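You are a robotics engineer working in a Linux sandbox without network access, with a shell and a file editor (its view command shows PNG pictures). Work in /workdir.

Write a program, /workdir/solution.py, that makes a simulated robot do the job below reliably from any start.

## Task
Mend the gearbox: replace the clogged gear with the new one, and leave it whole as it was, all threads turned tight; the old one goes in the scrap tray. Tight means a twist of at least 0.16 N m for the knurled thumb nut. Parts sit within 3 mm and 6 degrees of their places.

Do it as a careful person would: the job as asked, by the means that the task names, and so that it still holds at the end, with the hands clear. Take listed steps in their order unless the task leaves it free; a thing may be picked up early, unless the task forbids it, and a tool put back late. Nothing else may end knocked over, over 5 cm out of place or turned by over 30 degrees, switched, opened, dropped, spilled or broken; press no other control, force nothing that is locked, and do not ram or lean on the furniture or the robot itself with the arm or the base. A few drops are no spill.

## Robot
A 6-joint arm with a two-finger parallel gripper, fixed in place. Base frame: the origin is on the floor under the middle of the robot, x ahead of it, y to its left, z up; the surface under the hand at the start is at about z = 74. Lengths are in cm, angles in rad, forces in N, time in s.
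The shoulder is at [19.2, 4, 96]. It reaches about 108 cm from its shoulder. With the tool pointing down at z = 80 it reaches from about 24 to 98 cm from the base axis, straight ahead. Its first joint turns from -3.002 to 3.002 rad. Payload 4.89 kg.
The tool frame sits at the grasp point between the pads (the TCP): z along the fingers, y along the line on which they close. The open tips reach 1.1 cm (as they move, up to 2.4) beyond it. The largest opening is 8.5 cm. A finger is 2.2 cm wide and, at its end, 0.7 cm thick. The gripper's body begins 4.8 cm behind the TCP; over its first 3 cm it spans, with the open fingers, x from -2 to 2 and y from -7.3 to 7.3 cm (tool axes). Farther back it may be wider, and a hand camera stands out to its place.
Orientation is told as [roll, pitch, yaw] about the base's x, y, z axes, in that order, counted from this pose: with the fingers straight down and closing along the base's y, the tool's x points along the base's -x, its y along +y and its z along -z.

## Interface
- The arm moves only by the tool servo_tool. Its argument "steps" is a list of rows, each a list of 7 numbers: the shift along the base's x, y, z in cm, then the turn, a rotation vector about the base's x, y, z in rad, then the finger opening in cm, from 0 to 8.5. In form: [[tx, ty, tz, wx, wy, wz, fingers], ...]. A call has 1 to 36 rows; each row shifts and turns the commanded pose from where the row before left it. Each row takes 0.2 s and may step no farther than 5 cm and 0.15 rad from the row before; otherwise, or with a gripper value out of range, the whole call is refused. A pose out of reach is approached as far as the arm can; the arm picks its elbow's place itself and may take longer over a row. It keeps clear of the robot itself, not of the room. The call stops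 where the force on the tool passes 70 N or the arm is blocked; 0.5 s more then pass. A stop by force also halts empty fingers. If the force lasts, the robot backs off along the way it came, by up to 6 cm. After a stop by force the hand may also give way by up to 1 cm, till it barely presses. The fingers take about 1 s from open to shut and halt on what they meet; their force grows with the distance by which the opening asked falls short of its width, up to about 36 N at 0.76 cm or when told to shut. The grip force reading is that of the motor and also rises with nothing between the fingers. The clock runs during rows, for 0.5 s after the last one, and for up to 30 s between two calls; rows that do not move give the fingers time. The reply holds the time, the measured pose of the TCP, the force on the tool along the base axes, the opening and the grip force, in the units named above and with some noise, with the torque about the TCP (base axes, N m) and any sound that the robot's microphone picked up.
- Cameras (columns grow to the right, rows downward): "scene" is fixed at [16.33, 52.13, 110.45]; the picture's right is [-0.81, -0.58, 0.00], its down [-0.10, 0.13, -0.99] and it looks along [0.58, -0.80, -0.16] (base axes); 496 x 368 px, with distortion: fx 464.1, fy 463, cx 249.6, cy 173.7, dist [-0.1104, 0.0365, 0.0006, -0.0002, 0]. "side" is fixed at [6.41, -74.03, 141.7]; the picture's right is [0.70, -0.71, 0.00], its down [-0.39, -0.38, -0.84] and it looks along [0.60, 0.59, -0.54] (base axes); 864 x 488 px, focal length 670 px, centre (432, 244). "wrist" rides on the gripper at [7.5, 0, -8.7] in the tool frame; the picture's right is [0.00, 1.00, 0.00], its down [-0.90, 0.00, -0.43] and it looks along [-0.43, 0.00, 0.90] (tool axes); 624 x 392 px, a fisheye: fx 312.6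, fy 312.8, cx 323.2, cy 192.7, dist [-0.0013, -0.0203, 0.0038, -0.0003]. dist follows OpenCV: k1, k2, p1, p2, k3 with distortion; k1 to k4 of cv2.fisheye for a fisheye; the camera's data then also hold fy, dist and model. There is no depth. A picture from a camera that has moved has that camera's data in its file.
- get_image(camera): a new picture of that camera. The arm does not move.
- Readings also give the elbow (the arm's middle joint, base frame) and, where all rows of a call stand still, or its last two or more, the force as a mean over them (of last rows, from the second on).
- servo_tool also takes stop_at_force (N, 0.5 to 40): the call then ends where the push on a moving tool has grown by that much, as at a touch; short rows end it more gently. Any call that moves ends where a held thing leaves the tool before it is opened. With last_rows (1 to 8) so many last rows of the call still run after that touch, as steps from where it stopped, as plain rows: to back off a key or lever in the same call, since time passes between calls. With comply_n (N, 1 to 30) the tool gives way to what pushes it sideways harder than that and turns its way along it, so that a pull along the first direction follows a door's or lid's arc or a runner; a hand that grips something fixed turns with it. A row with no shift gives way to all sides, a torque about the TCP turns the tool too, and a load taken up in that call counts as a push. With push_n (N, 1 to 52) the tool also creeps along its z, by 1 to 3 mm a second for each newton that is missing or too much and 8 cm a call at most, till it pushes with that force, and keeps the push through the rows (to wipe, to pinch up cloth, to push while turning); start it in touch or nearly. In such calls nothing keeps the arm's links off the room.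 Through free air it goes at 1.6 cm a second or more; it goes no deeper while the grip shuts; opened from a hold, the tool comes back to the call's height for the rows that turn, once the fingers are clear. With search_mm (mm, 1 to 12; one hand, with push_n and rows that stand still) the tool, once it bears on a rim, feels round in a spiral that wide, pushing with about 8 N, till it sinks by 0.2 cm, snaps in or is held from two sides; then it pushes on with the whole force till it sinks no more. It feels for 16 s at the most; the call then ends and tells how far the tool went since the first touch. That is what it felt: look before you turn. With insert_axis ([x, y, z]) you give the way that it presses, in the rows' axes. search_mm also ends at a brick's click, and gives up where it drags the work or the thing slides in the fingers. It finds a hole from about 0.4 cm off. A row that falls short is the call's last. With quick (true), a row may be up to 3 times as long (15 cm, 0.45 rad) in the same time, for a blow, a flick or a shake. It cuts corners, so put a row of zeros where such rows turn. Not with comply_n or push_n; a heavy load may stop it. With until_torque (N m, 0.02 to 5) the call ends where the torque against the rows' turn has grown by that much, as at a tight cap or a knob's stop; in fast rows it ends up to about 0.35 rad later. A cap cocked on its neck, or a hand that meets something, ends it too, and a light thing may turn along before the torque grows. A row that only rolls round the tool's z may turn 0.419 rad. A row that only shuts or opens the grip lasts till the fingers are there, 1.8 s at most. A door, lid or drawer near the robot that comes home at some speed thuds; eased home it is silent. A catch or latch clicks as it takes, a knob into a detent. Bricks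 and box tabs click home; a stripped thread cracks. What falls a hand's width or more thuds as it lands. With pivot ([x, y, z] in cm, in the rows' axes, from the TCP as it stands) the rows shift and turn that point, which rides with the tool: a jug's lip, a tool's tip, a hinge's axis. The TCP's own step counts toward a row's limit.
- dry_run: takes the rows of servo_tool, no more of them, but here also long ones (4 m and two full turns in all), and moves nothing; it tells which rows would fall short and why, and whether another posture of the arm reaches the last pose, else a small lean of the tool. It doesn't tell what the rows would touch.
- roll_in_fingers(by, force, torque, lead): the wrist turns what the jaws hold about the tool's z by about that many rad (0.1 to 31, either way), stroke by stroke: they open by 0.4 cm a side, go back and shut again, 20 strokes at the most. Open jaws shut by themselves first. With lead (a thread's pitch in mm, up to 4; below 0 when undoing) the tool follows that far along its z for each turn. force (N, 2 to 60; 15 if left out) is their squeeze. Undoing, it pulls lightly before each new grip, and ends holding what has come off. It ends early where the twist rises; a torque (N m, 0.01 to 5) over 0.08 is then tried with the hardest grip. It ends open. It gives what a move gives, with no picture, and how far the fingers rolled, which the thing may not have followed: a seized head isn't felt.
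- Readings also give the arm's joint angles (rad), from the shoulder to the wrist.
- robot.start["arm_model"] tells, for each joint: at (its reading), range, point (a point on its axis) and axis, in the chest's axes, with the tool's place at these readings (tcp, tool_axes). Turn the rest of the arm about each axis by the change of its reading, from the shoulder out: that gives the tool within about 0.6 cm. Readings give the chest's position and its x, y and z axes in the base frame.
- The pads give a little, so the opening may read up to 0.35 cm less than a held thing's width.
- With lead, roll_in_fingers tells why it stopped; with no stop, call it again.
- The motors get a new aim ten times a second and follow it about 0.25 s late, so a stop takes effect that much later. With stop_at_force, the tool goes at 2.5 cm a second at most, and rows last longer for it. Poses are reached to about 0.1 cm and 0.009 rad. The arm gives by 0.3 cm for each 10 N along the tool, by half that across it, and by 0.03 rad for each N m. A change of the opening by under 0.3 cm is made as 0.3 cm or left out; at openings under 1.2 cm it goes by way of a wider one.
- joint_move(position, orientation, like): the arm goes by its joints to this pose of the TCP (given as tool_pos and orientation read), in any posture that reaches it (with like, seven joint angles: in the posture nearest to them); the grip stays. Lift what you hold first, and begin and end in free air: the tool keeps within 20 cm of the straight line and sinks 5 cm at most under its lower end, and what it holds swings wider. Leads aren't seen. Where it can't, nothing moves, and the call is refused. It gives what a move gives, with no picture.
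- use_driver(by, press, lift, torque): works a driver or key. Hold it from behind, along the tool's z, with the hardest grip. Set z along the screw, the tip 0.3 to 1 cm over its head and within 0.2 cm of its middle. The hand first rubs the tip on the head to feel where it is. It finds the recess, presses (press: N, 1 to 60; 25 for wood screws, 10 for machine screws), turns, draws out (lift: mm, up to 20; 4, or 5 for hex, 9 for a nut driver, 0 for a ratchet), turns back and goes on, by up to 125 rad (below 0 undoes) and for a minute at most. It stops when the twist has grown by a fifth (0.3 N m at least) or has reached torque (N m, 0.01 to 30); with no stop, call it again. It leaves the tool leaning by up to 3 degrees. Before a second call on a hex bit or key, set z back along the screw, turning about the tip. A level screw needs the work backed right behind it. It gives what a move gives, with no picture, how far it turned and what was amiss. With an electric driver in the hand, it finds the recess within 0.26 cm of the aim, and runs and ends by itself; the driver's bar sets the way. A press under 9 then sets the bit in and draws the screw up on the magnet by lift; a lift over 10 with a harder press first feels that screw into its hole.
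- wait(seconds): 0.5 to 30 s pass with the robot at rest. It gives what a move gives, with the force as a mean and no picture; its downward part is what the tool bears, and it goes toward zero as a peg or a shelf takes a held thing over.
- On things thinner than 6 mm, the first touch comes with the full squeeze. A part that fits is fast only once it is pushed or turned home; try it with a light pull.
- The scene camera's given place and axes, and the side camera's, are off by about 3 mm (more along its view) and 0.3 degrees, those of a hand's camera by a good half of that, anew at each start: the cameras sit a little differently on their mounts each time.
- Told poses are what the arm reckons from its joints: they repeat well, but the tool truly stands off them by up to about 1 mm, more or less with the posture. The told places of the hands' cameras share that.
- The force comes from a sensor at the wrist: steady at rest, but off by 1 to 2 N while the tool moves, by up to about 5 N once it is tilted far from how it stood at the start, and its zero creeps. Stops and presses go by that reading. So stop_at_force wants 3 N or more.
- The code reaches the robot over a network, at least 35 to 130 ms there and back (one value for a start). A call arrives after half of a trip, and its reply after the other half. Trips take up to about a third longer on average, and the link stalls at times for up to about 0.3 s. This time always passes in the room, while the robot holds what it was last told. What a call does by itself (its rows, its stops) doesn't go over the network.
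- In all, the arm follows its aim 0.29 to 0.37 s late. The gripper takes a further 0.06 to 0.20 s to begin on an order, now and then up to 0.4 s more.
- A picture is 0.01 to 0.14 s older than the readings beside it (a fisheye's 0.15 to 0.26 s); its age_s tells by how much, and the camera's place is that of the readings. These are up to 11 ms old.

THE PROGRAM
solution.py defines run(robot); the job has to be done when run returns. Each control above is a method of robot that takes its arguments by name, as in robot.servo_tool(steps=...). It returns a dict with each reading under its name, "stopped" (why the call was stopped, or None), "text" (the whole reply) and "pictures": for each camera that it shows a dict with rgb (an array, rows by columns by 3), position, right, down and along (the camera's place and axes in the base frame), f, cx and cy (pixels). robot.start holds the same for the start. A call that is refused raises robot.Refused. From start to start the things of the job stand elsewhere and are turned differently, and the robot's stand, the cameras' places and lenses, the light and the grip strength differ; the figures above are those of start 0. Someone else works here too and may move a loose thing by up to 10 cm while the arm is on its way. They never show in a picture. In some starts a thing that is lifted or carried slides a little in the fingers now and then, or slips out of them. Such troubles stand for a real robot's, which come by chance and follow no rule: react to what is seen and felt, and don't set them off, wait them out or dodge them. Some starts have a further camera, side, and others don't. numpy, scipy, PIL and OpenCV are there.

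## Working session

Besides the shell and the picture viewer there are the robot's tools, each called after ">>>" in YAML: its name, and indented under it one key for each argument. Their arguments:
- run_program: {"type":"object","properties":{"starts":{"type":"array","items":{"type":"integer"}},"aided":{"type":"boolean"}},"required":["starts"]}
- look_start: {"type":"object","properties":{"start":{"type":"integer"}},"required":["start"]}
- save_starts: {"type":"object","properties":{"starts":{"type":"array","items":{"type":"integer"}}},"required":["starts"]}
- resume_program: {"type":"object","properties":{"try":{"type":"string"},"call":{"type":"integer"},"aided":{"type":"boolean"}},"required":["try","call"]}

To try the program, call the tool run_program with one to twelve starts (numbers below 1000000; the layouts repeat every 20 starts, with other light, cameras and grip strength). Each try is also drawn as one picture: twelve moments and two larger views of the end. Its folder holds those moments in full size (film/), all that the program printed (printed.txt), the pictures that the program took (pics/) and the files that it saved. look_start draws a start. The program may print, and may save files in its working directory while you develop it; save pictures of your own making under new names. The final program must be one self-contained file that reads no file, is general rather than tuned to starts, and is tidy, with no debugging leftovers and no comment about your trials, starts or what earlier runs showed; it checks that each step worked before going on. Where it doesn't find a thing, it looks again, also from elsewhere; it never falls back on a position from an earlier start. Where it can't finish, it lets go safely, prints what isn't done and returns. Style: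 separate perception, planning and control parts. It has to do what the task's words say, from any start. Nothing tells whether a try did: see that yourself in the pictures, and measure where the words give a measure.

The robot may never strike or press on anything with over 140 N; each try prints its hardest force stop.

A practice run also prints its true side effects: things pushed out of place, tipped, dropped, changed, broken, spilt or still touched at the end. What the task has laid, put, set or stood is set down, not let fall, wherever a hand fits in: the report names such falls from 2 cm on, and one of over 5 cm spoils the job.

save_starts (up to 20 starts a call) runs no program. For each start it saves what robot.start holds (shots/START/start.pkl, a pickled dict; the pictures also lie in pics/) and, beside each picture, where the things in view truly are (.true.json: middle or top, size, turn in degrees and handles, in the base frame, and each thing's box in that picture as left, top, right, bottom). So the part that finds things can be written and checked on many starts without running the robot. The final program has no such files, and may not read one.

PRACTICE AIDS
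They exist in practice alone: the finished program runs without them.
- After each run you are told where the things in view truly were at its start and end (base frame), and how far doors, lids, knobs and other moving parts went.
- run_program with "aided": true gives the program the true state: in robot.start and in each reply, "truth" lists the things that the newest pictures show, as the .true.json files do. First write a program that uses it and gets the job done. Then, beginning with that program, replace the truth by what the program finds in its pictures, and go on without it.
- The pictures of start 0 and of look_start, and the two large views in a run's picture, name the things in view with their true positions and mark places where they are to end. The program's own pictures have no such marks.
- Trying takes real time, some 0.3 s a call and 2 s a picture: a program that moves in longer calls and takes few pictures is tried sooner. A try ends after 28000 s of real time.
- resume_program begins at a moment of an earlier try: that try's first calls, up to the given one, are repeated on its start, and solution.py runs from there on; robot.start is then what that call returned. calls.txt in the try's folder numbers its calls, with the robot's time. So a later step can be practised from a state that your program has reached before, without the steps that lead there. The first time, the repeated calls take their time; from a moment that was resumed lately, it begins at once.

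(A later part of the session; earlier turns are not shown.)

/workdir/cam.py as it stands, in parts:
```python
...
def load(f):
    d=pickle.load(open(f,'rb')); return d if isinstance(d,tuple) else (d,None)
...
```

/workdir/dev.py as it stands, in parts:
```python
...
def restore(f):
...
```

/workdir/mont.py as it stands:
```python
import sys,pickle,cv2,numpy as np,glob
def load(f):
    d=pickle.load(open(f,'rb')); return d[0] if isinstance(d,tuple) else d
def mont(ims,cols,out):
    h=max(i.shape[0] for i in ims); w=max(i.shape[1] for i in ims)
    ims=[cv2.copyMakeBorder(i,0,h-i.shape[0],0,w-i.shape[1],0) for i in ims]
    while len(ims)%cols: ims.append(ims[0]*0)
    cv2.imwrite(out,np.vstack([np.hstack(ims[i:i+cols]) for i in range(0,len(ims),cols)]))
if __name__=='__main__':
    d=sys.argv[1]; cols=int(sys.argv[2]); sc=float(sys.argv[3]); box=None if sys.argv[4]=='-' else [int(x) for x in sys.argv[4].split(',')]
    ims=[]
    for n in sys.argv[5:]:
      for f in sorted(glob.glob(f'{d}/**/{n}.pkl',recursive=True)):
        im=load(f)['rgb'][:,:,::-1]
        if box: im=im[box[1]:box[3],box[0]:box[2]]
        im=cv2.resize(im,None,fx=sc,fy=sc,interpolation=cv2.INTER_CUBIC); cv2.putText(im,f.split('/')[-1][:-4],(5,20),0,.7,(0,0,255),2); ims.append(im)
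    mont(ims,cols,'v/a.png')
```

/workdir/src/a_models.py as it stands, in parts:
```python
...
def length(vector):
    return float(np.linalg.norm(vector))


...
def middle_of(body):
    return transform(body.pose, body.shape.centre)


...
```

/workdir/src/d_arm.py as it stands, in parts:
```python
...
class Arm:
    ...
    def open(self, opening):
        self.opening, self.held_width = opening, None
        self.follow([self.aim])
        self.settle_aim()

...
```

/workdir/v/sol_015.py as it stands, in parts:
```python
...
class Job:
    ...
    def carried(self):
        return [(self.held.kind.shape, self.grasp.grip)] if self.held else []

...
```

>>> run_program:
  starts: [0,1,2,3]
  aided: true

```text
start 0: the program ran to its end; ended at 518 s after 257 calls; force stops 0; side effects: ex clogged was dropped, not set down; picture: runs/019_start0/film.png
truly, at the start (base frame, cm): new gear middle [63.8, -30.4, 74.7], turned 106.0 degrees; filament guide middle [63.0, -15.7, 80.7], turned -90.0 degrees; large reduction gear middle [63.0, -15.0, 82.4], turned -90.0 degrees; gear cover middle [63.0, -15.0, 82.6], turned -90.0 degrees; bracket fan middle [63.0, -15.0, 84.4], turned -90.0 degrees; knurled thumb nut middle [58.8, -15.0, 85.2], turned -90.0 degrees; knurled thumb nut middle [67.2, -15.0, 85.2], turned -90.0 degrees; clogged gear middle [63.0, -15.0, 80.5], turned -90.0 degrees; scrap tray top [69.0, -45.0, 74.4], turned -90.0 degrees
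truly, at the end (base frame, cm): new gear middle [63.8, -30.4, 74.7], turned 106.0 degrees; filament guide middle [45.6, 8.0, 74.9], turned -90.0 degrees; large reduction gear middle [49.5, -4.0, 74.9], turned -90.0 degrees; gear cover middle [51.9, -32.5, 75.1], turned -90.0 degrees; bracket fan middle [60.0, 3.0, 74.7], turned -90.0 degrees; knurled thumb nut middle [43.6, -12.7, 75.2], turned -135.0 degrees; knurled thumb nut middle [49.6, -21.4, 75.2], turned -100.0 degrees; clogged gear middle [75.9, -8.9, 74.7], turned 97.0 degrees; scrap tray top [69.0, -45.0, 74.4], turned -90.0 degrees; leaflet middle [94.0, -10.9, 87.3], turned -103.0 degrees; small stock carton middle [103.0, 31.0, 78.5], turned -93.0 degrees
e: [-0.22, -0.26, -0.38]
ft_torque: [0.01, 0.0, -0.02]
gripper_width: 0.0
gripper_force: 24.2
joint angles: [-0.487, 0.332, 0.0, 1.785, 2.119, 1.566, -1.538]
elbow: [18.62, -5
[420.6] == s10 scrap the clogged gear
   p20 spot clogged gear: [ 65.284 -40.733  74.901] yaw 3.131 tilt 1.571 e 0.85 c 0.94
   p21 confirm: d [-0.125 -0.157 -0.   ] w [-0.   -0.    0.01] e 0.60 c 0.99
   p21 spot clogged gear: [ 74.496 -39.234  74.02 ] yaw -0.000 tilt 0.000 e 0.79 c 0.95
   p22 confirm: d [-0.278 -0.306 -0.001] w [-0. -0.  0.] e 0.06 c 0.43
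   p22 spot clogged gear: None
   p23 spot clogged gear: [75.88  -8.084 74.902] yaw -0.029 tilt 1.571 e 0.81 c 0.47
   p24 confirm: d [-0.01  -0.095  0.001] w [ 0.   -0.   -0.01] e 0.33 c 0.88
   p24 spot clogged gear: None
   p25 spot clogged gear: [ 65.495 -52.232  74.901] yaw 1.305 tilt 1.571 e 0.88 c 0.80
   p26 confirm: d [-0.304  0.166  0.   ] w [ 0.     0.    -0.209] e 0.14 c 0.00
   p26 spot clogged gear: None
   p27 spot clogged gear: [ 65.093 -40.918  74.901] yaw 3.121 tilt 1.571 e 0.88 c 0.95
   p28 confirm: d [0.003 0.023 0.   ] w [-0.     0.     0.007] e 0.52 c 0.99
   p28 spot clogged gear: [ 74.394 -38.467  74.901] yaw -0.136 tilt 1.571 e 0.78 c 0.97
   p29 confirm: d [-0.283 -0.357 -0.   ] w [ 0.    -0.     0.068] e 0.43 c 0.63
   p29 spot clogged gear: None
   p30 spot clogged gear: [75.231 -8.475 74.902] yaw 0.853 tilt 1.571 e 0.83 c 0.70
   p31 confirm: d [0.055 0.097 0.   ] w [0.    0.    0.012] e 0.44 c 0.77
   p31 spot clogged gear: None
   p32 spot clogged gear: [ 63.927 -30.336  74.019] yaw 0.000 tilt 0.000 e 0.86 c 0.56
   p33 confirm: d [-0.063 -0.062 -0.002] w [ 0. -0.  0.] e 0.89 c 0.29
   p33 spot clogged gear: None
   p34 spot clogged gear: [100.147   5.748  74.901] yaw -0.047 tilt 1.571 e 0.79 c 0.34
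scrap the clogged gear: the arm fell short of its goal
[509.7] == s11 scrap the clogged gear
scrap the clogged gear: the arm fell short of its goal
[511.4] == s12 scrap the clogged gear
scrap the clogged gear: the arm fell short of its goal
[513.3] == s13 scrap the clogged gear
scrap the clogged gear: the arm fell short of its goal
[515.0] == s14 scrap the clogged gear
scrap the clogged gear: the arm fell short of its goal
The hand couldn't be cleared: the arm fell short of its goal.
Stopped: no success in 6 attempts. Not done: scrap the clogged gear, fit the new gear, fit the filament guide, fit the large gear, fit the gear cover, fit the fan bracket, fit the first thumb nut, fit the second thumb nut.

start 1: the program ran to its end; ended at 863 s after 421 calls; force stops 0; side effects: none; picture: runs/019_start1/film.png
truly, at the start (base frame, cm): new gear middle [66.8, -17.1, 74.7], turned -135.0 degrees; filament guide middle [58.0, -10.7, 80.7], turned -90.0 degrees; large reduction gear middle [58.0, -10.0, 82.4], turned -90.0 degrees; gear cover middle [58.0, -10.0, 82.6], turned -90.0 degrees; bracket fan middle [58.0, -10.0, 84.4], turned -90.0 degrees; knurled thumb nut middle [53.8, -10.0, 85.2], turned -90.0 degrees; knurled thumb nut middle [62.2, -10.0, 85.2], turned -90.0 degrees; scrap tray top [64.0, -40.0, 74.4], turned -90.0 degrees
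truly, at the end (base frame, cm): new gear middle [58.0, -10.0, 80.5], turned -73.0 degrees; filament guide middle [58.0, -10.7, 80.7], turned -90.0 degrees; large reduction gear middle [58.0, -9.9, 82.4], turned -90.0 degrees; gear cover middle [58.0, -9.9, 82.6], turned -90.0 degrees; bracket fan middle [58.0, -10.0, 84.4], turned -90.0 degrees; knurled thumb nut middle [53.8, -10.0, 85.2], turned 6.0 degrees; knurled thumb nut middle [62.2, -10.0, 85.2], turned 6.0 degrees; clogged gear middle [64.2, -40.1, 75.1], turned -150.0 degrees; scrap tray top [64.0, -40.0, 74.4], turned -90.0 degrees; leaflet middle [81.6, -6.4, 87.3], turned -86.0 degrees; scrap tray middle [64.0, -40.0, 75.5], turned -90.0 degrees
-9.9, 82.6], -90.0, 0)]
[630.5] == s18 fit the fan bracket
   p37 confirm: d [ 0.02  -0.012 -0.01 ] w [ 0.     0.    -0.008] e 0.94 c 0.94
[635.8] located fan bracket [54.555  7.98  74.655] yaw -0.000 tilt 0.00 [([54.6, 8.1, 74.7], -91.0, 0)]
[642.9] grip 4.0 33.2 miss [-0.063 -0.025 -0.03 ]
   p38 in_fingers: d [ 0.055  0.004 -0.085] w [ 0.    -0.003 -0.008] e 0.85 c 0.97
   in hand, expected [ 57.929 -10.074  86.675] [([58.0, -10.0, 86.7], -91.0, 0)]
[656.1]   touch(4) at [57.93, -10.07, 86.18] left 0.6 [-0.9, 0.0, 1.1]
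   p39 on_seat fan bracket: d [ 0.056 -0.039 -0.057] w [-0.001 -0.003 -0.009] e 0.91 c 0.93 [([58.0, -10.0, 84.4], -90.0, 0)]
[659.3] == s19 fit the first thumb nut
   p40 confirm: d [-0.039  0.014  0.005] w [-0.    -0.    -0.001] e 0.86 c 0.76
[664.3] located first thumb nut [ 52.525 -24.02   75.215] yaw -0.000 tilt 0.00 [([43.1, -11.5, 75.2], -102.0, 0), ([52.6, -24.0, 75.2], -104.0, 0)]
[670.3] grip 2.35 33.9 miss [-0.062  0.032  0.05 ]
   p41 in_fingers: d [-0.121 -0.007 -0.02 ] w [-0.     0.003  0.   ] e 0.90 c 0.90
   in hand, expected [ 62.105 -10.005  87.315] [([43.1, -11.5, 75.2], -102.0, 0), ([62.1, -9.9, 87.3], -104.0, 0)]
[684.5]   touch(4) at [62.1, -10.0, 88.28] left 0.75 [-0.9, -0.2, 0.5]
[691.6]   pull False 88.19 [-2.3, 0.7, 4.4]
   twist -0.05 stop 0.84
   twist 0.18  0.96
   twist 0.22  1.1
   twist 0.28  1.25
   p42 on_seat first thumb nut: d [0.008 0.041 0.048] w [ 0.002 -0.001 -0.   ] e 0.95 c 0.02 [([43.1, -11.5, 75.2], -102.0, 0), ([62.2, -10.0, 85.2], 6.0, 0)]
[760.4] == s20 fit the second thumb nut
   p43 confirm: d [0.033 0.029 0.   ] w [-0. -0. -0.] e 0.79 c 0.76
   p43 spot second thumb nut: [ 43.028 -11.511  73.98 ] yaw -0.000 tilt 0.000 e 0.79 c 0.76
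[767.2] located second thumb nut [ 42.995 -11.54   75.215] yaw -0.000 tilt 0.00 [([43.1, -11.5, 75.2], -102.0, 0), ([62.2, -10.0, 85.2], 6.0, 0)]
[773.0] grip 2.32 33.7 miss [ 0.041 -0.024  0.01 ]
   p44 in_fingers: d [-0.022  0.01   0.108] w [-0.     0.009  0.   ] e 0.87 c 0.76
   in hand, expected [ 53.757 -10.06   87.295] [([53.9, -10.0, 87.3], -102.0, 0), ([62.2, -10.0, 85.2], 6.0, 0)]
[786.5]   touch(4) at [53.75, -10.03, 88.22] left 0.69 [-1.5, 0.5, 0.5]
[793.5]   pull False 88.16 [-2.1, 0.9, 4.4]
   twist -0.07 stop 0.72
   twist 0.1  0.85
   twist 0.22  1.0
   twist 0.24  1.15
   p45 on_seat second thumb nut: d [0.022 0.045 0.017] w [ 0.     0.001 -0.   ] e 0.91 c 0.12 [([53.8, -10.0, 85.2], 6.0, 0), ([62.2, -10.0, 85.2], 6.0, 0)]
The gearbox is mended.

start 2: the program ran to its end; ended at 833 s after 404 calls; force stops 0; side effects: none; picture: runs/019_start2/film.png
truly, at the start (base frame, cm): new gear middle [79.8, -3.4, 74.7], turned 88.0 degrees; filament guide middle [63.0, -10.7, 80.7], turned -90.0 degrees; large reduction gear middle [63.0, -10.0, 82.4], turned -90.0 degrees; gear cover middle [63.0, -10.0, 82.6], turned -90.0 degrees; bracket fan middle [63.0, -10.0, 84.4], turned -90.0 degrees; knurled thumb nut middle [58.8, -10.0, 85.2], turned -90.0 degrees; knurled thumb nut middle [67.2, -10.0, 85.2], turned -90.0 degrees; scrap tray top [69.0, -40.0, 74.4], turned -90.0 degrees; scrap tray middle [69.0, -40.0, 75.5], turned -90.0 degrees
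truly, at the end (base frame, cm): new gear middle [63.0, -10.0, 80.5], turned 150.0 degrees; filament guide middle [63.0, -10.8, 80.7], turned -90.0 degrees; large reduction gear middle [63.0, -10.0, 82.4], turned -90.0 degrees; gear cover middle [63.0, -10.0, 82.6], turned -90.0 degrees; bracket fan middle [63.1, -10.0, 84.4], turned -90.0 degrees; knurled thumb nut middle [58.8, -10.0, 85.2], turned 3.0 degrees; knurled thumb nut middle [67.2, -10.0, 85.2], turned 0.0 degrees; clogged gear middle [69.1, -39.4, 75.1], turned -150.0 degrees; scrap tray top [69.0, -40.0, 74.4], turned -90.0 degrees; leaflet middle [93.9, -16.4, 87.3], turned -95.0 degrees; scrap tray middle [69.0, -40.0, 75.5], turned -90.0 degrees
[600.2] == s15 fit the fan bracket
   p34 confirm: d [ 0.005  0.01  -0.009] w [ 0.     0.    -0.006] e 0.94 c 0.95
[605.6] located fan bracket [60.008  8.43  74.706] yaw -0.000 tilt 0.00 [([59.9, 8.4, 74.7], -90.0, 0)]
[612.8] grip 4.0 36.9 miss [-0.009 -0.013  0.069]
   p35 in_fingers: d [ 0.082 -0.    -0.157] w [ 0.    -0.006 -0.001] e 0.81 c 0.96
   in hand, expected [63.131 -9.969 86.775] [([63.0, -10.0, 86.7], -90.0, 0)]
[626.3]   touch(4) at [63.21, -10.0, 86.31] left 0.68 [-0.1, -1.0, 0.4]
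   p36 on_seat fan bracket: d [ 0.073 -0.022 -0.042] w [-0.001 -0.006 -0.004] e 0.96 c 0.95 [([63.1, -10.0, 84.4], -90.0, 0)]
[629.1] == s16 fit the first thumb nut
   p37 confirm: d [ 0.047 -0.011  0.002] w [ 0. -0. -0.] e 0.84 c 0.76
   p37 spot first thumb nut: [48.566 -6.481 74.033] yaw -0.000 tilt 0.000 e 0.85 c 0.76
[634.1] located first thumb nut [48.519 -6.47  75.266] yaw -0.000 tilt 0.00 [([53.4, -21.5, 75.2], -104.0, 0), ([48.5, -6.4, 75.2], -105.0, 0)]
[640.7] grip 2.36 37.8 miss [0.022 0.02  0.039]
   p38 in_fingers: d [ 0.017 -0.019  0.011] w [0.    0.009 0.   ] e 0.90 c 0.87
   in hand, expected [67.334 -9.985 87.315] [([53.4, -21.5, 75.2], -104.0, 0), ([67.3, -10.0, 87.2], -104.0, 0)]
[654.9]   touch(4) at [67.3, -9.97, 88.32] left 0.74 [0.1, -1.1, 0.2]
[661.9]   pull False 88.25 [-3.5, 1.7, 4.3]
   twist -0.08 stop 0.73
   twist 0.11  0.87
   twist 0.2  1.02
   twist 0.2  1.17
   twist 0.26  1.32
   twist 0.3  1.46
   p39 on_seat first thumb nut: d [-0.003  0.034  0.106] w [ 0.001 -0.002  0.   ] e 0.93 c 0.06 [([53.4, -21.5, 75.2], -104.0, 0), ([67.2, -10.0, 85.2], 0.0, 0)]
[731.5] == s17 fit the second thumb nut
   p40 confirm: d [-0.013 -0.019  0.005] w [-0.    -0.    -0.001] e 0.88 c 0.76
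[738.7] located second thumb nut [ 53.519 -21.51   75.266] yaw -0.000 tilt 0.00 [([53.4, -21.5, 75.2], -104.0, 0), ([67.2, -10.0, 85.2], 0.0, 0)]
[744.2] grip 2.36 37.9 miss [-0.007  0.017  0.069]
   p41 in_fingers: d [-0.102 -0.022  0.047] w [0.    0.014 0.   ] e 0.92 c 0.73
   in hand, expected [58.929 -9.972 87.325] [([58.8, -10.0, 87.2], -103.0, 0), ([67.2, -10.0, 85.2], 0.0, 0)]
[758.1]   touch(4) at [58.91, -9.98, 88.34] left 0.76 [-0.2, -0.6, 0.5]
[765.0]   pull False 88.27 [-1.2, 0.7, 4.0]
   twist -0.07 stop 0.83
   twist 0.17  0.96
   twist 0.24  1.11
   twist 0.25  1.26
   p42 on_seat second thumb nut: d [-0.024  0.049  0.096] w [ 0.001 -0.002  0.   ] e 0.93 c 0.66 [([58.8, -10.0, 85.2], 3.0, 0), ([67.2, -10.0, 85.2], 0.0, 0)]
The gearbox is mended.

start 3: the program ran to its end; ended at 663 s after 336 calls; force stops 0; side effects: none; picture: runs/019_start3/film.png
truly, at the start (base frame, cm): new gear middle [62.0, -40.8, 74.7], turned -75.0 degrees; filament guide middle [53.0, -20.7, 80.7], turned -90.0 degrees; large reduction gear middle [53.0, -20.0, 82.4], turned -90.0 degrees; gear cover middle [53.0, -20.0, 82.6], turned -90.0 degrees; bracket fan middle [53.0, -20.0, 84.4], turned -90.0 degrees; knurled thumb nut middle [48.8, -20.0, 85.2], turned -90.0 degrees; knurled thumb nut middle [57.2, -20.0, 85.2], turned -90.0 degrees; scrap tray top [59.0, -50.0, 74.4], turned -90.0 degrees
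truly, at the end (base frame, cm): new gear middle [62.0, -40.8, 74.7], turned -75.0 degrees; filament guide middle [31.2, -41.1, 74.9], turned -90.0 degrees; large reduction gear middle [39.0, -9.0, 74.9], turned -90.0 degrees; gear cover middle [45.6, -37.5, 75.1], turned -90.0 degrees; bracket fan middle [49.6, -1.5, 74.7], turned -90.0 degrees; knurled thumb nut middle [40.0, -27.6, 75.2], turned -86.0 degrees; knurled thumb nut middle [38.0, -18.6, 75.2], turned -93.0 degrees; clogged gear middle [58.4, -47.9, 75.1], turned -144.0 degrees; scrap tray top [59.0, -50.0, 74.4], turned -90.0 degrees; scrap tray middle [59.0, -49.9, 75.5], turned -90.0 degrees
 0.   ] w [-0.   -0.   -0.04] e 0.42 c 0.99
   p37 spot clogged gear: None
   p38 spot clogged gear: None
scrap the clogged gear: the arm fell short of its goal
[516.9] == s11 scrap the clogged gear
   p39 spot clogged gear: None
   p40 spot clogged gear: None
   p41 spot clogged gear: None
   p42 spot clogged gear: [ 35.617 -41.425  74.841] yaw -2.940 tilt 1.571 e 0.73 c 0.86
   p43 confirm: d [0.146 0.015 0.   ] w [-0.   -0.    0.09] e 0.22 c 0.79
   p43 spot clogged gear: None
   p44 spot clogged gear: None
   p45 spot clogged gear: None
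   p46 spot clogged gear: None
   p47 spot clogged gear: [ 64.08  -46.528  74.841] yaw -3.138 tilt 1.571 e 0.83 c 0.81
   p48 confirm: d [-0.107  0.054 -0.   ] w [ 0.    -0.    -0.008] e 0.46 c 0.99
   p48 spot clogged gear: None
   p49 spot clogged gear: None
scrap the clogged gear: the arm fell short of its goal
[564.8] == s12 scrap the clogged gear
   p50 spot clogged gear: None
   p51 spot clogged gear: None
   p52 spot clogged gear: None
   p53 spot clogged gear: [ 35.19  -41.588  74.841] yaw 2.898 tilt 1.571 e 0.73 c 0.93
   p54 confirm: d [ 0.006  0.176 -0.   ] w [-0.     0.    -0.139] e 0.33 c 0.99
   p54 spot clogged gear: None
   p55 spot clogged gear: None
   p56 spot clogged gear: None
   p57 spot clogged gear: None
   p58 spot clogged gear: [ 64.109 -47.876  74.842] yaw -3.092 tilt 1.571 e 0.83 c 0.84
   p59 confirm: d [-0.097  0.009  0.   ] w [ 0.     0.    -0.057] e 0.50 c 0.99
   p59 spot clogged gear: None
   p60 spot clogged gear: None
scrap the clogged gear: the arm fell short of its goal
[612.9] == s13 scrap the clogged gear
   p61 spot clogged gear: None
   p62 spot clogged gear: None
   p63 spot clogged gear: None
   p64 spot clogged gear: [ 35.589 -41.441  74.841] yaw -2.943 tilt 1.571 e 0.73 c 0.87
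   p65 confirm: d [ 0.046 -0.221  0.   ] w [ 0.     0.    -0.063] e 0.30 c 0.77
   p65 spot clogged gear: None
   p66 spot clogged gear: None
   p67 spot clogged gear: None
   p68 spot clogged gear: None
   p69 spot clogged gear: [ 64.059 -48.022  74.842] yaw 3.121 tilt 1.571 e 0.80 c 0.84
   p70 confirm: d [-0.064  0.032  0.   ] w [-0.     0.    -0.001] e 0.43 c 0.99
   p70 spot clogged gear: None
   p71 spot clogged gear: None
scrap the clogged gear: the arm fell short of its goal
Stopped: no success in 6 attempts. Not done: scrap the clogged gear, fit the new gear, fit the filament guide, fit the large gear, fit the gear cover, fit the fan bracket, fit the first thumb nut, fit the second thumb nut.
```

```bash
cd /workdir && for s in 0 3; do echo "--- $s"; grep -n -A16 "scrap the clogged" runs/019_start$s/printed.txt | head -40 | cut -c1-220; done; for s in 0 1 2 3; do echo "--- $s"; grep -v "^   \|^\[.*\] \(==\|grip\|located\|  touch\|  pull\)" runs/019_start$s/printed.txt | cut -c1-150 | grep -v "^[a-z_ ]*: [\[0-9]"; done
```

```text
--- 0
59:[400.8] == s09 scrap the clogged gear
60-[413.9] grip 1.76 35.3 miss [ 0.013 -0.037  0.05 ]
61:scrap the clogged gear: it slipped out of the fingers
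62-[419.1] DROP at [63.02, -14.95, 91.59] time: 419.1
63-tool_pos: [63.02, -14.95, 91.59]
64-orientation: [-0.002, -0.005, 1.051]
65-contact_force: [-0.1, -0.1, -0.6]
66-mean force: [-0.22, -0.26, -0.38]
67-ft_torque: [0.01, 0.0, -0.02]
68-gripper_width: 0.0
69-gripper_force: 24.2
70-joint angles: [-0.487, 0.332, 0.0, 1.785, 2.119, 1.566, -1.538]
71-elbow: [18.62, -5
72:[420.6] == s10 scrap the clogged gear
73-   p20 spot clogged gear: [ 65.284 -40.733  74.901] yaw 3.131 tilt 1.571 e 0.85 c 0.94
74-   p21 confirm: d [-0.125 -0.157 -0.   ] w [-0.   -0.    0.01] e 0.60 c 0.99
75-   p21 spot clogged gear: [ 74.496 -39.234  74.02 ] yaw -0.000 tilt 0.000 e 0.79 c 0.95
76-   p22 confirm: d [-0.278 -0.306 -0.001] w [-0. -0.  0.] e 0.06 c 0.43
77-   p22 spot clogged gear: None
78-   p23 spot clogged gear: [75.88  -8.084 74.902] yaw -0.029 tilt 1.571 e 0.81 c 0.47
79-   p24 confirm: d [-0.01  -0.095  0.001] w [ 0.   -0.   -0.01] e 0.33 c 0.88
80-   p24 spot clogged gear: None
81-   p25 spot clogged gear: [ 65.495 -52.232  74.901] yaw 1.305 tilt 1.571 e 0.88 c 0.80
82-   p26 confirm: d [-0.304  0.166  0.   ] w [ 0.     0.    -0.209] e 0.14 c 0.00
83-   p26 spot clogged gear: None
84-   p27 spot clogged gear: [ 65.093 -40.918  74.901] yaw 3.121 tilt 1.571 e 0.88 c 0.95
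85-   p28 confirm: d [0.003 0.023 0.   ] w [-0.     0.     0.007] e 0.52 c 0.99
86-   p28 spot clogged gear: [ 74.394 -38.467  74.901] yaw -0.136 tilt 1.571 e 0.78 c 0.97
87-   p29 confirm: d [-0.283 -0.357 -0.   ] w [ 0.    -0.     0.068] e 0.43 c 0.63
88-   p29 spot clogged gear: None
--
96:scrap the clogged gear: the arm fell short of its goal
97:[509.7] == s11 scrap the clogged gear
98:scrap the clogged gear: the arm fell short of its goal
99:[511.4] == s12 scrap the clogged gear
100:scrap the clogged gear: the arm fell short of its goal
101:[513.3] == s13 scrap the clogged gear
102:scrap the clogged gear: the arm fell short of its goal
103:[515.0] == s14 scrap the clogged gear
104:scrap the clogged gear: the arm fell short of its goal
--- 3
48:[398.5] == s08 scrap the clogged gear
49-[412.3] grip 1.76 34.1 miss [ 0.032 -0.021  0.09 ]
50:scrap the clogged gear: it slipped out of the fingers
51-[421.1] DROP at [58.51, -48.88, 91.56] time: 421.1
52-tool_pos: [58.51, -48.88, 91.56]
53-orientation: [0.0, 0.0, -0.002]
54-contact_force: [-0.3, 0.6, -0.8]
55-mean force: [-0.45, 0.44, -0.5]
56-ft_torque: [-0.07, -0.05, 0.01]
57-gripper_width: 0.0
58-gripper_force: 24.4
59-joint angles: [-0.937, 0.609, 0.0, 1.358, 1.965, 1.571, -0.935]
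60-elbow: [20.89, -19.2, 1
61:[422.6] == s09 scrap the clogged gear
62-   p17 spot clogged gear: None
63-   p18 spot clogged gear: None
64-   p19 spot clogged gear: None
65-   p20 spot clogged gear: [ 35.337 -40.333  74.841] yaw -2.986 tilt 1.571 e 0.78 c 0.95
66-   p21 confirm: d [ 0.129 -0.094  0.001] w [-0.    -0.     0.187] e 0.54 c 0.98
67-   p21 spot clogged gear: None
68-   p22 spot clogged gear: None
69-   p23 spot clogged gear: None
70-   p24 spot clogged gear: None
71-   p25 spot clogged gear: [ 64.093 -46.52   74.842] yaw 0.025 tilt 1.571 e 0.83 c 0.86
72-   p26 confirm: d [-0.12   0.209  0.   ] w [-0.    -0.    -0.037] e 0.46 c 0.99
73-   p26 spot clogged gear: None
74-   p27 spot clogged gear: None
75:scrap the clogged gear: the arm fell short of its goal
76:[469.0] == s10 scrap the clogged gear
77-   p28 spot clogged gear: None
78-   p29 spot clogged gear: None
79-   p30 spot clogged gear: None
80-   p31 spot clogged gear: [ 35.136 -38.911  74.841] yaw 0.129 tilt 1.571 e 0.78 c 0.96
81-   p32 confirm: d [ 0.207 -0.151 -0.001] w [-0.    -0.     0.255] e 0.47 c 0.97
82-   p32 spot clogged gear: None
83-   p33 spot clogged gear: None
84-   p34 spot clogged gear: None
85-   p35 spot clogged gear: None
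86-   p36 spot clogged gear: [ 64.048 -46.453  74.842] yaw 0.028 tilt 1.571 e 0.80 c 0.85
87-   p37 confirm: d [-0.086  0.036  0.   ] w [-0.   -0.   -0.04] e 0.42 c 0.99
--- 0
[50.1] gearbox True [ 63.017 -14.936  73.798] yaw 0.002 tilt 0.000 [ 0.015 -0.021 -0.061 -0.002  0.001  0.001  0.049]
[63.2] felt 74.02 [ 63.017 -14.936  74.02 ] yaw 0.002 tilt 0.000 [ 0.015  0.07  -0.257 -0.002  0.001  0.001  0.063]
take off the second thumb nut: it slipped out of the fingers
[169.9] DROP at [47.97, -14.93, 79.12] time: 169.9
joints allow a turn about the
scrap the clogged gear: it slipped out of the fingers
[419.1] DROP at [63.02, -14.95, 91.59] time: 419.1
scrap the clogged gear: the arm fell short of its goal
scrap the clogged gear: the arm fell short of its goal
scrap the clogged gear: the arm fell short of its goal
scrap the clogged gear: the arm fell short of its goal
scrap the clogged gear: the arm fell short of its goal
The hand couldn't be cleared: the arm fell short of its goal.
Stopped: no success in 6 attempts. Not done: scrap the clogged gear, fit the new gear, fit the filament guide, fit the large gear, fit the gear cover,
--- 1
[36.0] gearbox True [ 57.925 -10.002  74.075] yaw 0.003 tilt 0.000 [ 0.051 -0.072 -0.211 -0.005 -0.001 -0.001  0.026]
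[51.6] felt 73.98 [ 57.925 -10.002  73.98 ] yaw 0.003 tilt 0.000 [ 0.05  -0.112 -0.128 -0.005 -0.001 -0.001  0.024]
take off the large gear: the filament guide came up with it
take off the large gear: the filament guide came up with it
take off the large gear: the filament guide came up with it
take off the large gear: the filament guide came up with it
take off the large gear: the filament guide came up with it
The gearbox is mended.
--- 2
[30.7] gearbox True [63.121 -9.988 74.58 ] yaw 0.002 tilt 0.001 [-0.108  0.038  0.07   0.    -0.     0.    -0.042]
[47.1] felt 74.03 [63.12  -9.987 74.031] yaw 0.002 tilt 0.001 [-0.108 -0.189  0.561  0.001 -0.     0.    -0.057]
take off the large gear: the filament guide came up with it
fit the new gear: it has shifted in the fingers
The gearbox is mended.
--- 3
[26.3] gearbox True [ 52.95  -19.923  74.097] yaw -0.003 tilt 0.000 [-0.05  -0.036 -0.078  0.    -0.003 -0.002  0.02 ]
[41.5] felt 73.96 [ 52.95  -19.923  73.96 ] yaw -0.003 tilt 0.000 [-0.05  -0.093  0.044  0.    -0.003 -0.002  0.015]
scrap the clogged gear: it slipped out of the fingers
[421.1] DROP at [58.51, -48.88, 91.56] time: 421.1
scrap the clogged gear: the arm fell short of its goal
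scrap the clogged gear: the arm fell short of its goal
scrap the clogged gear: the arm fell short of its goal
scrap the clogged gear: the arm fell short of its goal
scrap the clogged gear: the arm fell short of its goal
Stopped: no success in 6 attempts. Not done: scrap the clogged gear, fit the new gear, fit the filament guide, fit the large gear, fit the gear cover,
```

View /workdir/runs/019_start0/film.png

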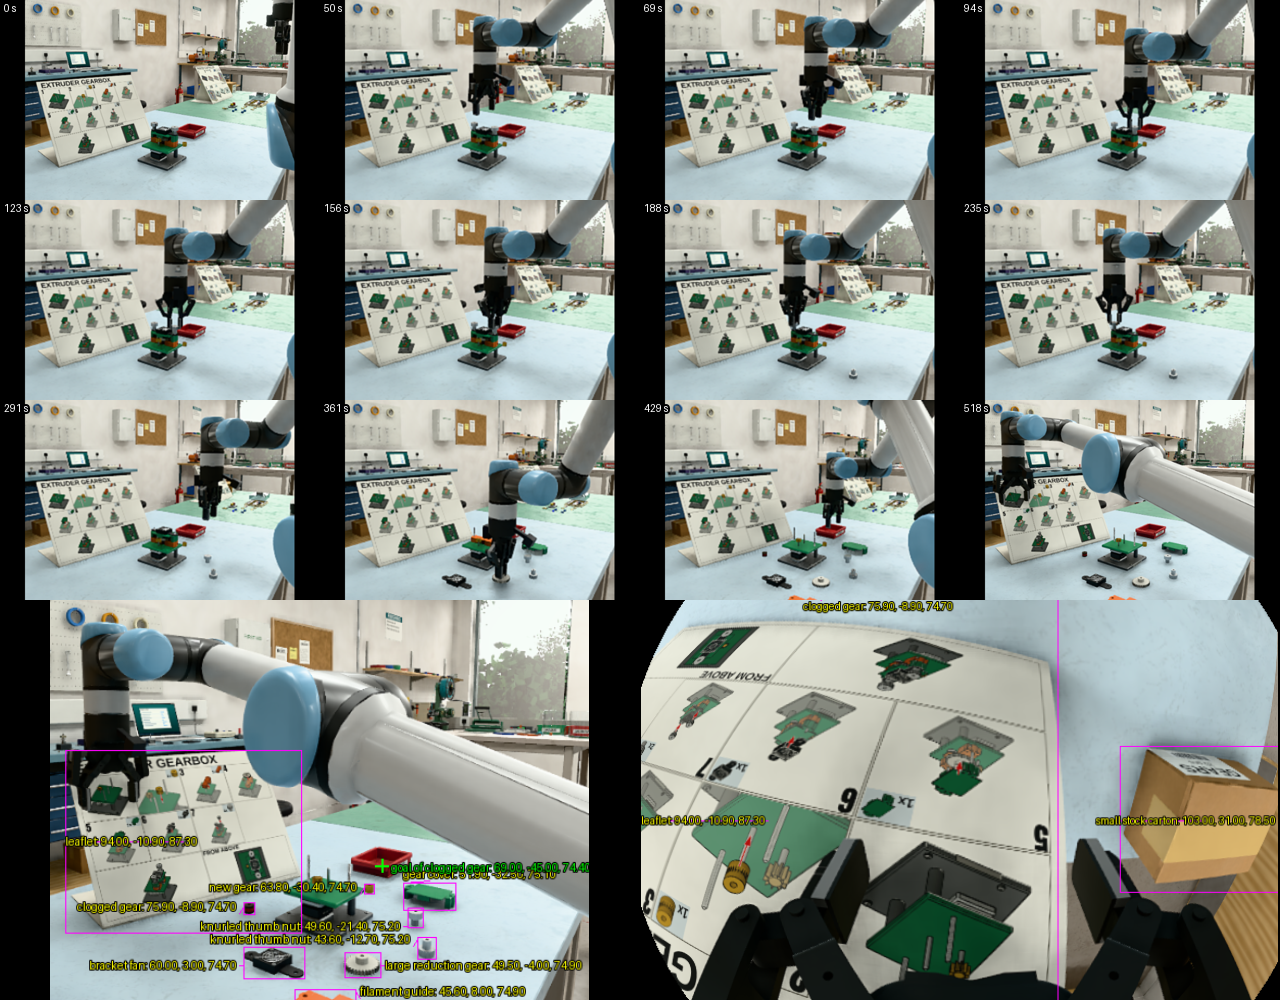

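```bash
cd /workdir && sed -n 1,30p runs/019_start0/printed.txt | cut -c1-200; grep -n -B3 -A3 " 419.1 \| 169.9 " runs/019_start0/calls.txt; grep -n -B5 -A2 " 421.1 " runs/019_start3/calls.txt; ls runs/019_start0 | head -80 | tr '\n' ' '; ls runs/019_start0/film; grep -n -i "stop\|left" runs/009_start0/printed.txt | cut -c1-250 | tail; grep -n -B3 -A12 "shifted" runs/019_start2/printed.txt | cut -c1-200; grep -n "came up\|filament guide: d" runs/019_start1/printed.txt | cut -c1-170
```

```text
[0.0] == s01 find the things
[50.1] gearbox True [ 63.017 -14.936  73.798] yaw 0.002 tilt 0.000 [ 0.015 -0.021 -0.061 -0.002  0.001  0.001  0.049]
   p7 spot scrap tray: [ 69.233 -44.452  73.803] yaw -0.006 tilt 0.000 e 0.88 c 0.98
   p7 spot new gear: [ 64.436 -29.572  74.679] yaw -0.986 tilt 1.571 e 0.66 c 0.80
[62.0]   touch(3) at [47.96, -15.01, 76.41] left 1.22 [0.4, -0.6, 0.3]
[63.2] felt 74.02 [ 63.017 -14.936  74.02 ] yaw 0.002 tilt 0.000 [ 0.015  0.07  -0.257 -0.002  0.001  0.001  0.063]
[63.2] == s02 take off the second thumb nut
[73.5] grip 2.37 35.7 miss [-0.024  0.008  0.03 ]
[160.6]   pull True 88.8 [-0.3, -0.4, -0.8]
take off the second thumb nut: it slipped out of the fingers
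[169.9] DROP at [47.97, -14.93, 79.12] time: 169.9
tool_pos: [47.97, -14.93, 79.12]
orientation: [0.003, 0.002, 0.0]
contact_force: [0.2, -0.4, 0.1]
ft_torque: [0.06, 0.03, 0.02]
gripper_width: 0.0
gripper_force: 28.6
joint angles: [-0.649, 0.288, 0.0, 2.304, 2.588, 1.569, -0.649]
elbow: [15.98, -6.7, 136.8]
joints allow a turn about the
[171.4] == s03 take off the second thumb nut
   p8 spot second thumb nut: [ 43.666 -12.759  76.489] yaw 0.000 tilt 3.141 e 0.91 c 0.91
   p9 confirm: d [-0.092  0.05   0.007] w [ 0.     0.    -0.001] e 0.95 c 0.67
[177.9] located second thumb nut [ 43.574 -12.71   75.261] yaw -0.000 tilt 3.14 [([43.6, -12.7, 75.2], -135.0, 180), ([67.2, -15.0, 85.2], -90.0, 0)]
[177.9] == s04 take off the first thumb nut
[187.9] grip 2.37 35.7 miss [-0.002 -0.016  0.071]
[273.1]   pull True 88.78 [0.0, -0.2, -0.8]
[285.9]   touch(3.5) at [49.53, -21.43, 78.06] left 1.29 [0.1, -0.5, 0.3]
   p10 confirm: d [ 0.108 -0.003  0.004] w [ 0. -0. -0.] e 0.78 c 0.76
   p10 spot first thumb nut: [ 49.636 -21.433  74.024] yaw -0.000 tilt 0.000 e 0.78 c 0.76
64-64 161.5 s servo_tool
65-65 162.7 s servo_tool
66-66 168.2 s servo_tool
67:67 169.9 s servo_tool
68-68 171.4 s servo_tool
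69-69 173.8 s servo_tool
70-70 173.8 s get_image
--
195-195 415.2 s servo_tool
196-196 415.2 s get_image
197-197 417.5 s servo_tool
198:198 419.1 s servo_tool
199-199 420.6 s servo_tool
200-200 423.6 s servo_tool
201-201 423.7 s get_image
188-188 412.3 s servo_tool
189-189 413.7 s servo_tool
190-190 413.7 s get_image
191-191 416.1 s servo_tool
192-192 417.8 s servo_tool
193:193 421.1 s servo_tool
194-194 422.6 s servo_tool
195-195 424.2 s servo_tool
calls.txt film film.png p001.pkl p002.pkl p003.pkl p004.pkl p005.pkl p006.pkl p007.pkl p008.pkl p009.pkl p010.pkl p011.pkl p012.pkl p013.pkl p014.pkl p015.pkl p016.pkl p017.pkl p018.pkl p019.pkl p020.pkl p021.pkl p022.pkl p023.pkl p024.pkl p025.pkl p026.pkl p027.pkl p028.pkl p029.pkl p030.pkl p031.pkl p032.pkl p033.pkl p034.pkl pics printed.txt s01.pkl s02.pkl s03.pkl s04.pkl s05.pkl s06.pkl s07.pkl s08.pkl s09.pkl s10.pkl s11.pkl s12.pkl s13.pkl s14.pkl solution.py 00_0s.png
01_50s.png
02_69s.png
03_94s.png
04_123s.png
05_156s.png
06_188s.png
07_235s.png
08_291s.png
09_361s.png
10_429s.png
11_518s.png
6:STOP stopped in row 16: the force on the tool changed by as much as was ask
14:STOP stopped in row 7: the held thing left the tool; the commanded pose is 
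15:STOP stopped in row 23: the force on the tool changed by as much as was ask
61-[456.9] grip 1.8 38.1 miss [-0.015  0.014  0.003]
62-   p21 in_fingers: d [ 0.057  0.063 -0.259] w [ 0.006 -0.003  0.   ] e 0.91 c 0.81
63-   in hand, expected [63.131 -9.937 85.12 ] [([63.2, -9.7, 84.5], 149.0, 0)]
64:fit the new gear: it has shifted in the fingers
65-[465.5] == s11 fit the new gear
66-[475.2]   touch(3.5) at [52.54, 0.95, 77.25] left 1.57 [0.3, -0.9, 0.2]
67-   p22 confirm: d [ 0.276 -0.001  0.002] w [ 0. -0. -0.] e 0.96 c 0.99
68-[477.9] located new gear [52.824  0.949 74.733] yaw -0.000 tilt 0.00 [([52.7, 1.0, 74.7], 88.0, 0)]
69-[483.6] grip 1.8 37.7 miss [-0.023 -0.014  0.017]
70-   p23 in_fingers: d [-0.011 -0.045  0.023] w [ 0.006 -0.003  0.   ] e 0.91 c 0.88
71-   in hand, expected [63.142 -9.94  85.11 ] [([63.0, -10.0, 85.1], 149.0, 0)]
72-[500.1]   touch(4) at [63.16, -9.97, 82.5] left 0.62 [-0.4, -1.0, 0.4]
73-   p24 on_seat new gear: d [ 0.014 -0.064  0.187] w [ 0.004 -0.004  0.   ] e 0.94 c 0.75 [([63.0, -10.0, 80.5], 150.0, 0)]
74-[503.3] == s12 fit the filament guide
75-   p25 confirm: d [ 0.022 -0.047 -0.013] w [0.    0.001 0.004] e 0.98 c 0.98
76-[508.9] located filament guide [ 52.573 -33.02   74.896] yaw -0.000 tilt 0.00 [([52.6, -33.0, 74.9], -90.0, 0)]
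30:   p11 on_seat filament guide: d [-0.022 -0.008  0.168] w [-0.002  0.004  0.005] e 0.90 c 0.64 [([58.0, -10.7, 80.7], -90.0, 0)]
38:   p13 on_seat filament guide: d [-0.004  0.027  1.092] w [ 0.001  0.008 -0.002] e 0.95 c 0.97 [([58.0, -10.6, 81.8], -90.0, 0)]
39:take off the large gear: the filament guide came up with it
43:   p14 on_seat filament guide: d [0.002 0.037 1.082] w [0.002 0.005 0.002] e 0.94 c 0.97 [([58.0, -10.7, 81.8], -90.0, 0)]
44:take off the large gear: the filament guide came up with it
48:   p15 on_seat filament guide: d [-0.001  0.031  1.064] w [0.002 0.003 0.002] e 0.94 c 0.97 [([58.0, -10.7, 81.7], -90.0, 0)]
49:take off the large gear: the filament guide came up with it
53:   p16 on_seat filament guide: d [-0.014  0.027  1.066] w [0.002 0.002 0.003] e 0.94 c 0.97 [([58.0, -10.7, 81.8], -90.0, 0)]
54:take off the large gear: the filament guide came up with it
58:   p17 on_seat filament guide: d [-0.015  0.027  1.112] w [0.    0.006 0.001] e 0.94 c 0.96 [([58.0, -10.7, 81.8], -90.0, 0)]
59:take off the large gear: the filament guide came up with it
63:   p18 on_seat filament guide: d [-0.046  0.015  0.085] w [-0.001  0.013 -0.008] e 0.95 c 0.94 [([58.0, -10.6, 80.7], -90.0, 0)]
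96:   p30 on_seat filament guide: d [-0.017  0.011  0.059] w [ 0.002  0.003 -0.004] e 0.97 c 0.97 [([58.0, -10.7, 80.7], -90.0, 0)]
```

```bash
cd /workdir && cat > t4.py <<'EOF'
from dev import *
key={'large gear':'reduction','fan bracket':'fan','first thumb nut':'nut','second thumb nut':'nut'}
ims=[]
for r in sys.argv[1:]:
  for f in sorted(glob.glob(f'runs/{r}/p0*.pkl')):
    p,st=pickle.load(open(f,'rb'))
    if st['held']:
        s,v,st=restore(f); e=middle_of(v.carried[0]); T=[t for t in st['truth'] if key.get(st['held'],st['held']) in t['name']]
        T=min(T,key=lambda t:length(t['centre']-e),default=None)
        print(f[5:],st['time'],st['held'],st['width'],T and ((np.array(T['centre'])-e)@st['tool'][:3,:3],T['tilt']))
        if 'gear' in st['held'] and 'large' not in st['held'] and 'cover' not in st['held']: ims.append(cv2.resize(v.raw[170:310,240:400,::-1],None,fx=2.5,fy=2.5,interpolation=cv2.INTER_CUBIC))
mont(ims,4,'v/a.png')
EOF
python3 t4.py 019_start0 019_start1 019_start2 019_start3
```

```text
019_start0/p011.pkl 300.6 fan bracket 4.0 (array([ 0.032,  0.02 , -0.065]), 0)
019_start0/p013.pkl 326.7 gear cover 5.41 (array([-0.033, -0.013, -0.02 ]), 0)
019_start0/p015.pkl 353.3 large gear 1.79 (array([-0.001,  0.   ,  0.005]), 0)
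019_start0/p017.pkl 380.2 filament guide 2.8 (array([-0.126, -0.028,  0.17 ]), 0)
019_start0/p019.pkl 415.2 clogged gear 1.76 (array([ 0.067, -0.016,  0.07 ]), 0)
019_start1/p009.pkl 291.9 fan bracket 4.0 (array([-0.082,  0.076, -0.035]), 0)
019_start1/p011.pkl 319.6 gear cover 5.4 (array([-0.097,  0.06 , -0.07 ]), 0)
019_start1/p013.pkl 348.1 large gear 1.81 (array([-0.039,  0.093,  0.065]), 0)
019_start1/p014.pkl 361.5 large gear 1.81 (array([-0.048,  0.083,  0.065]), 0)
019_start1/p015.pkl 374.7 large gear 1.81 (array([-0.061,  0.103,  0.005]), 0)
019_start1/p016.pkl 388.3 large gear 1.81 (array([-0.071,  0.093,  0.015]), 0)
019_start1/p017.pkl 402.3 large gear 1.81 (array([-0.081,  0.083, -0.035]), 0)
019_start1/p018.pkl 416.1 large gear 1.81 (array([-0.046,  0.103, -0.035]), 0)
019_start1/p020.pkl 444.3 filament guide 2.81 (array([-0.106,  0.092, -0.155]), 0)
019_start1/p022.pkl 481.0 clogged gear 1.76 (array([-0.035, -0.036,  0.05 ]), 0)
019_start1/p023.pkl 489.2 clogged gear 1.76 (array([-0.106,  0.056,  0.02 ]), 0)
019_start1/p026.pkl 521.1 new gear 1.81 (array([-0.16 , -0.069,  0.13 ]), 1)
019_start1/p029.pkl 557.2 filament guide 2.81 (array([-0.226,  0.037,  0.056]), 0)
019_start1/p032.pkl 591.0 large gear 1.81 (array([-0.078,  0.095,  0.035]), 0)
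019_start1/p035.pkl 620.0 gear cover 5.4 (array([-0.011,  0.135, -0.05 ]), 0)
019_start1/p038.pkl 651.1 fan bracket 4.0 (array([-0.071,  0.073, -0.026]), 0)
019_start1/p041.pkl 678.1 first thumb nut 2.35 (array([0.004, 0.105, 0.015]), 0)
019_start1/p044.pkl 780.2 second thumb nut 2.32 (array([-0.143,  0.06 , -0.005]), 0)
019_start2/p008.pkl 292.4 fan bracket 4.0 (array([ 0.104, -0.042,  0.035]), 0)
019_start2/p010.pkl 320.3 gear cover 5.41 (array([ 0.122, -0.049, -0.04 ]), 0)
019_start2/p012.pkl 348.8 large gear 1.8 (array([ 0.102, -0.055,  0.095]), 0)
019_start2/p013.pkl 362.2 large gear 1.8 (array([0.092, 0.016, 0.045]), 0)
019_start2/p015.pkl 390.0 filament guide 2.81 (array([-0.03 ,  0.037,  0.215]), 0)
019_start2/p017.pkl 425.7 clogged gear 1.77 (array([0.077, 0.12 , 0.15 ]), 0)
019_start2/p018.pkl 433.8 clogged gear 1.77 (array([0.079, 0.011, 0.18 ]), 0)
019_start2/p021.pkl 465.5 new gear 1.8 (array([-0.241,  0.053,  0.62 ]), 0)
019_start2/p023.pkl 492.1 new gear 1.8 (array([0.12 , 0.097, 0.009]), 0)
019_start2/p026.pkl 527.7 filament guide 2.81 (array([-0.047, -0.067,  0.038]), 0)
019_start2/p029.pkl 560.9 large gear 1.8 (array([ 0.132, -0.019,  0.125]), 0)
019_start2/p032.pkl 589.5 gear cover 5.41 (array([ 0.157, -0.043,  0.02 ]), 0)
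019_start2/p035.pkl 621.3 fan bracket 4.0 (array([ 0.132, -0.03 ,  0.075]), 0)
019_start2/p038.pkl 648.5 first thumb nut 2.36 (array([ 0.034, -0.015,  0.115]), 0)
019_start2/p041.pkl 751.6 second thumb nut 2.31 (array([ 0.129, -0.027,  0.125]), 0)
019_start3/p008.pkl 293.1 fan bracket 4.0 (array([-0.054,  0.04 , -0.075]), 0)
019_start3/p010.pkl 320.8 gear cover 5.41 (array([-0.037, -0.035, -0.08 ]), 0)
019_start3/p012.pkl 349.0 large gear 1.79 (array([-0.036,  0.006, -0.045]), 0)
019_start3/p014.pkl 376.9 filament guide 2.82 (array([-0.224,  0.   ,  0.013]), 0)
019_start3/p016.pkl 413.7 clogged gear 1.76 (array([-0.036, -0.017,  0.08 ]), 0)
```

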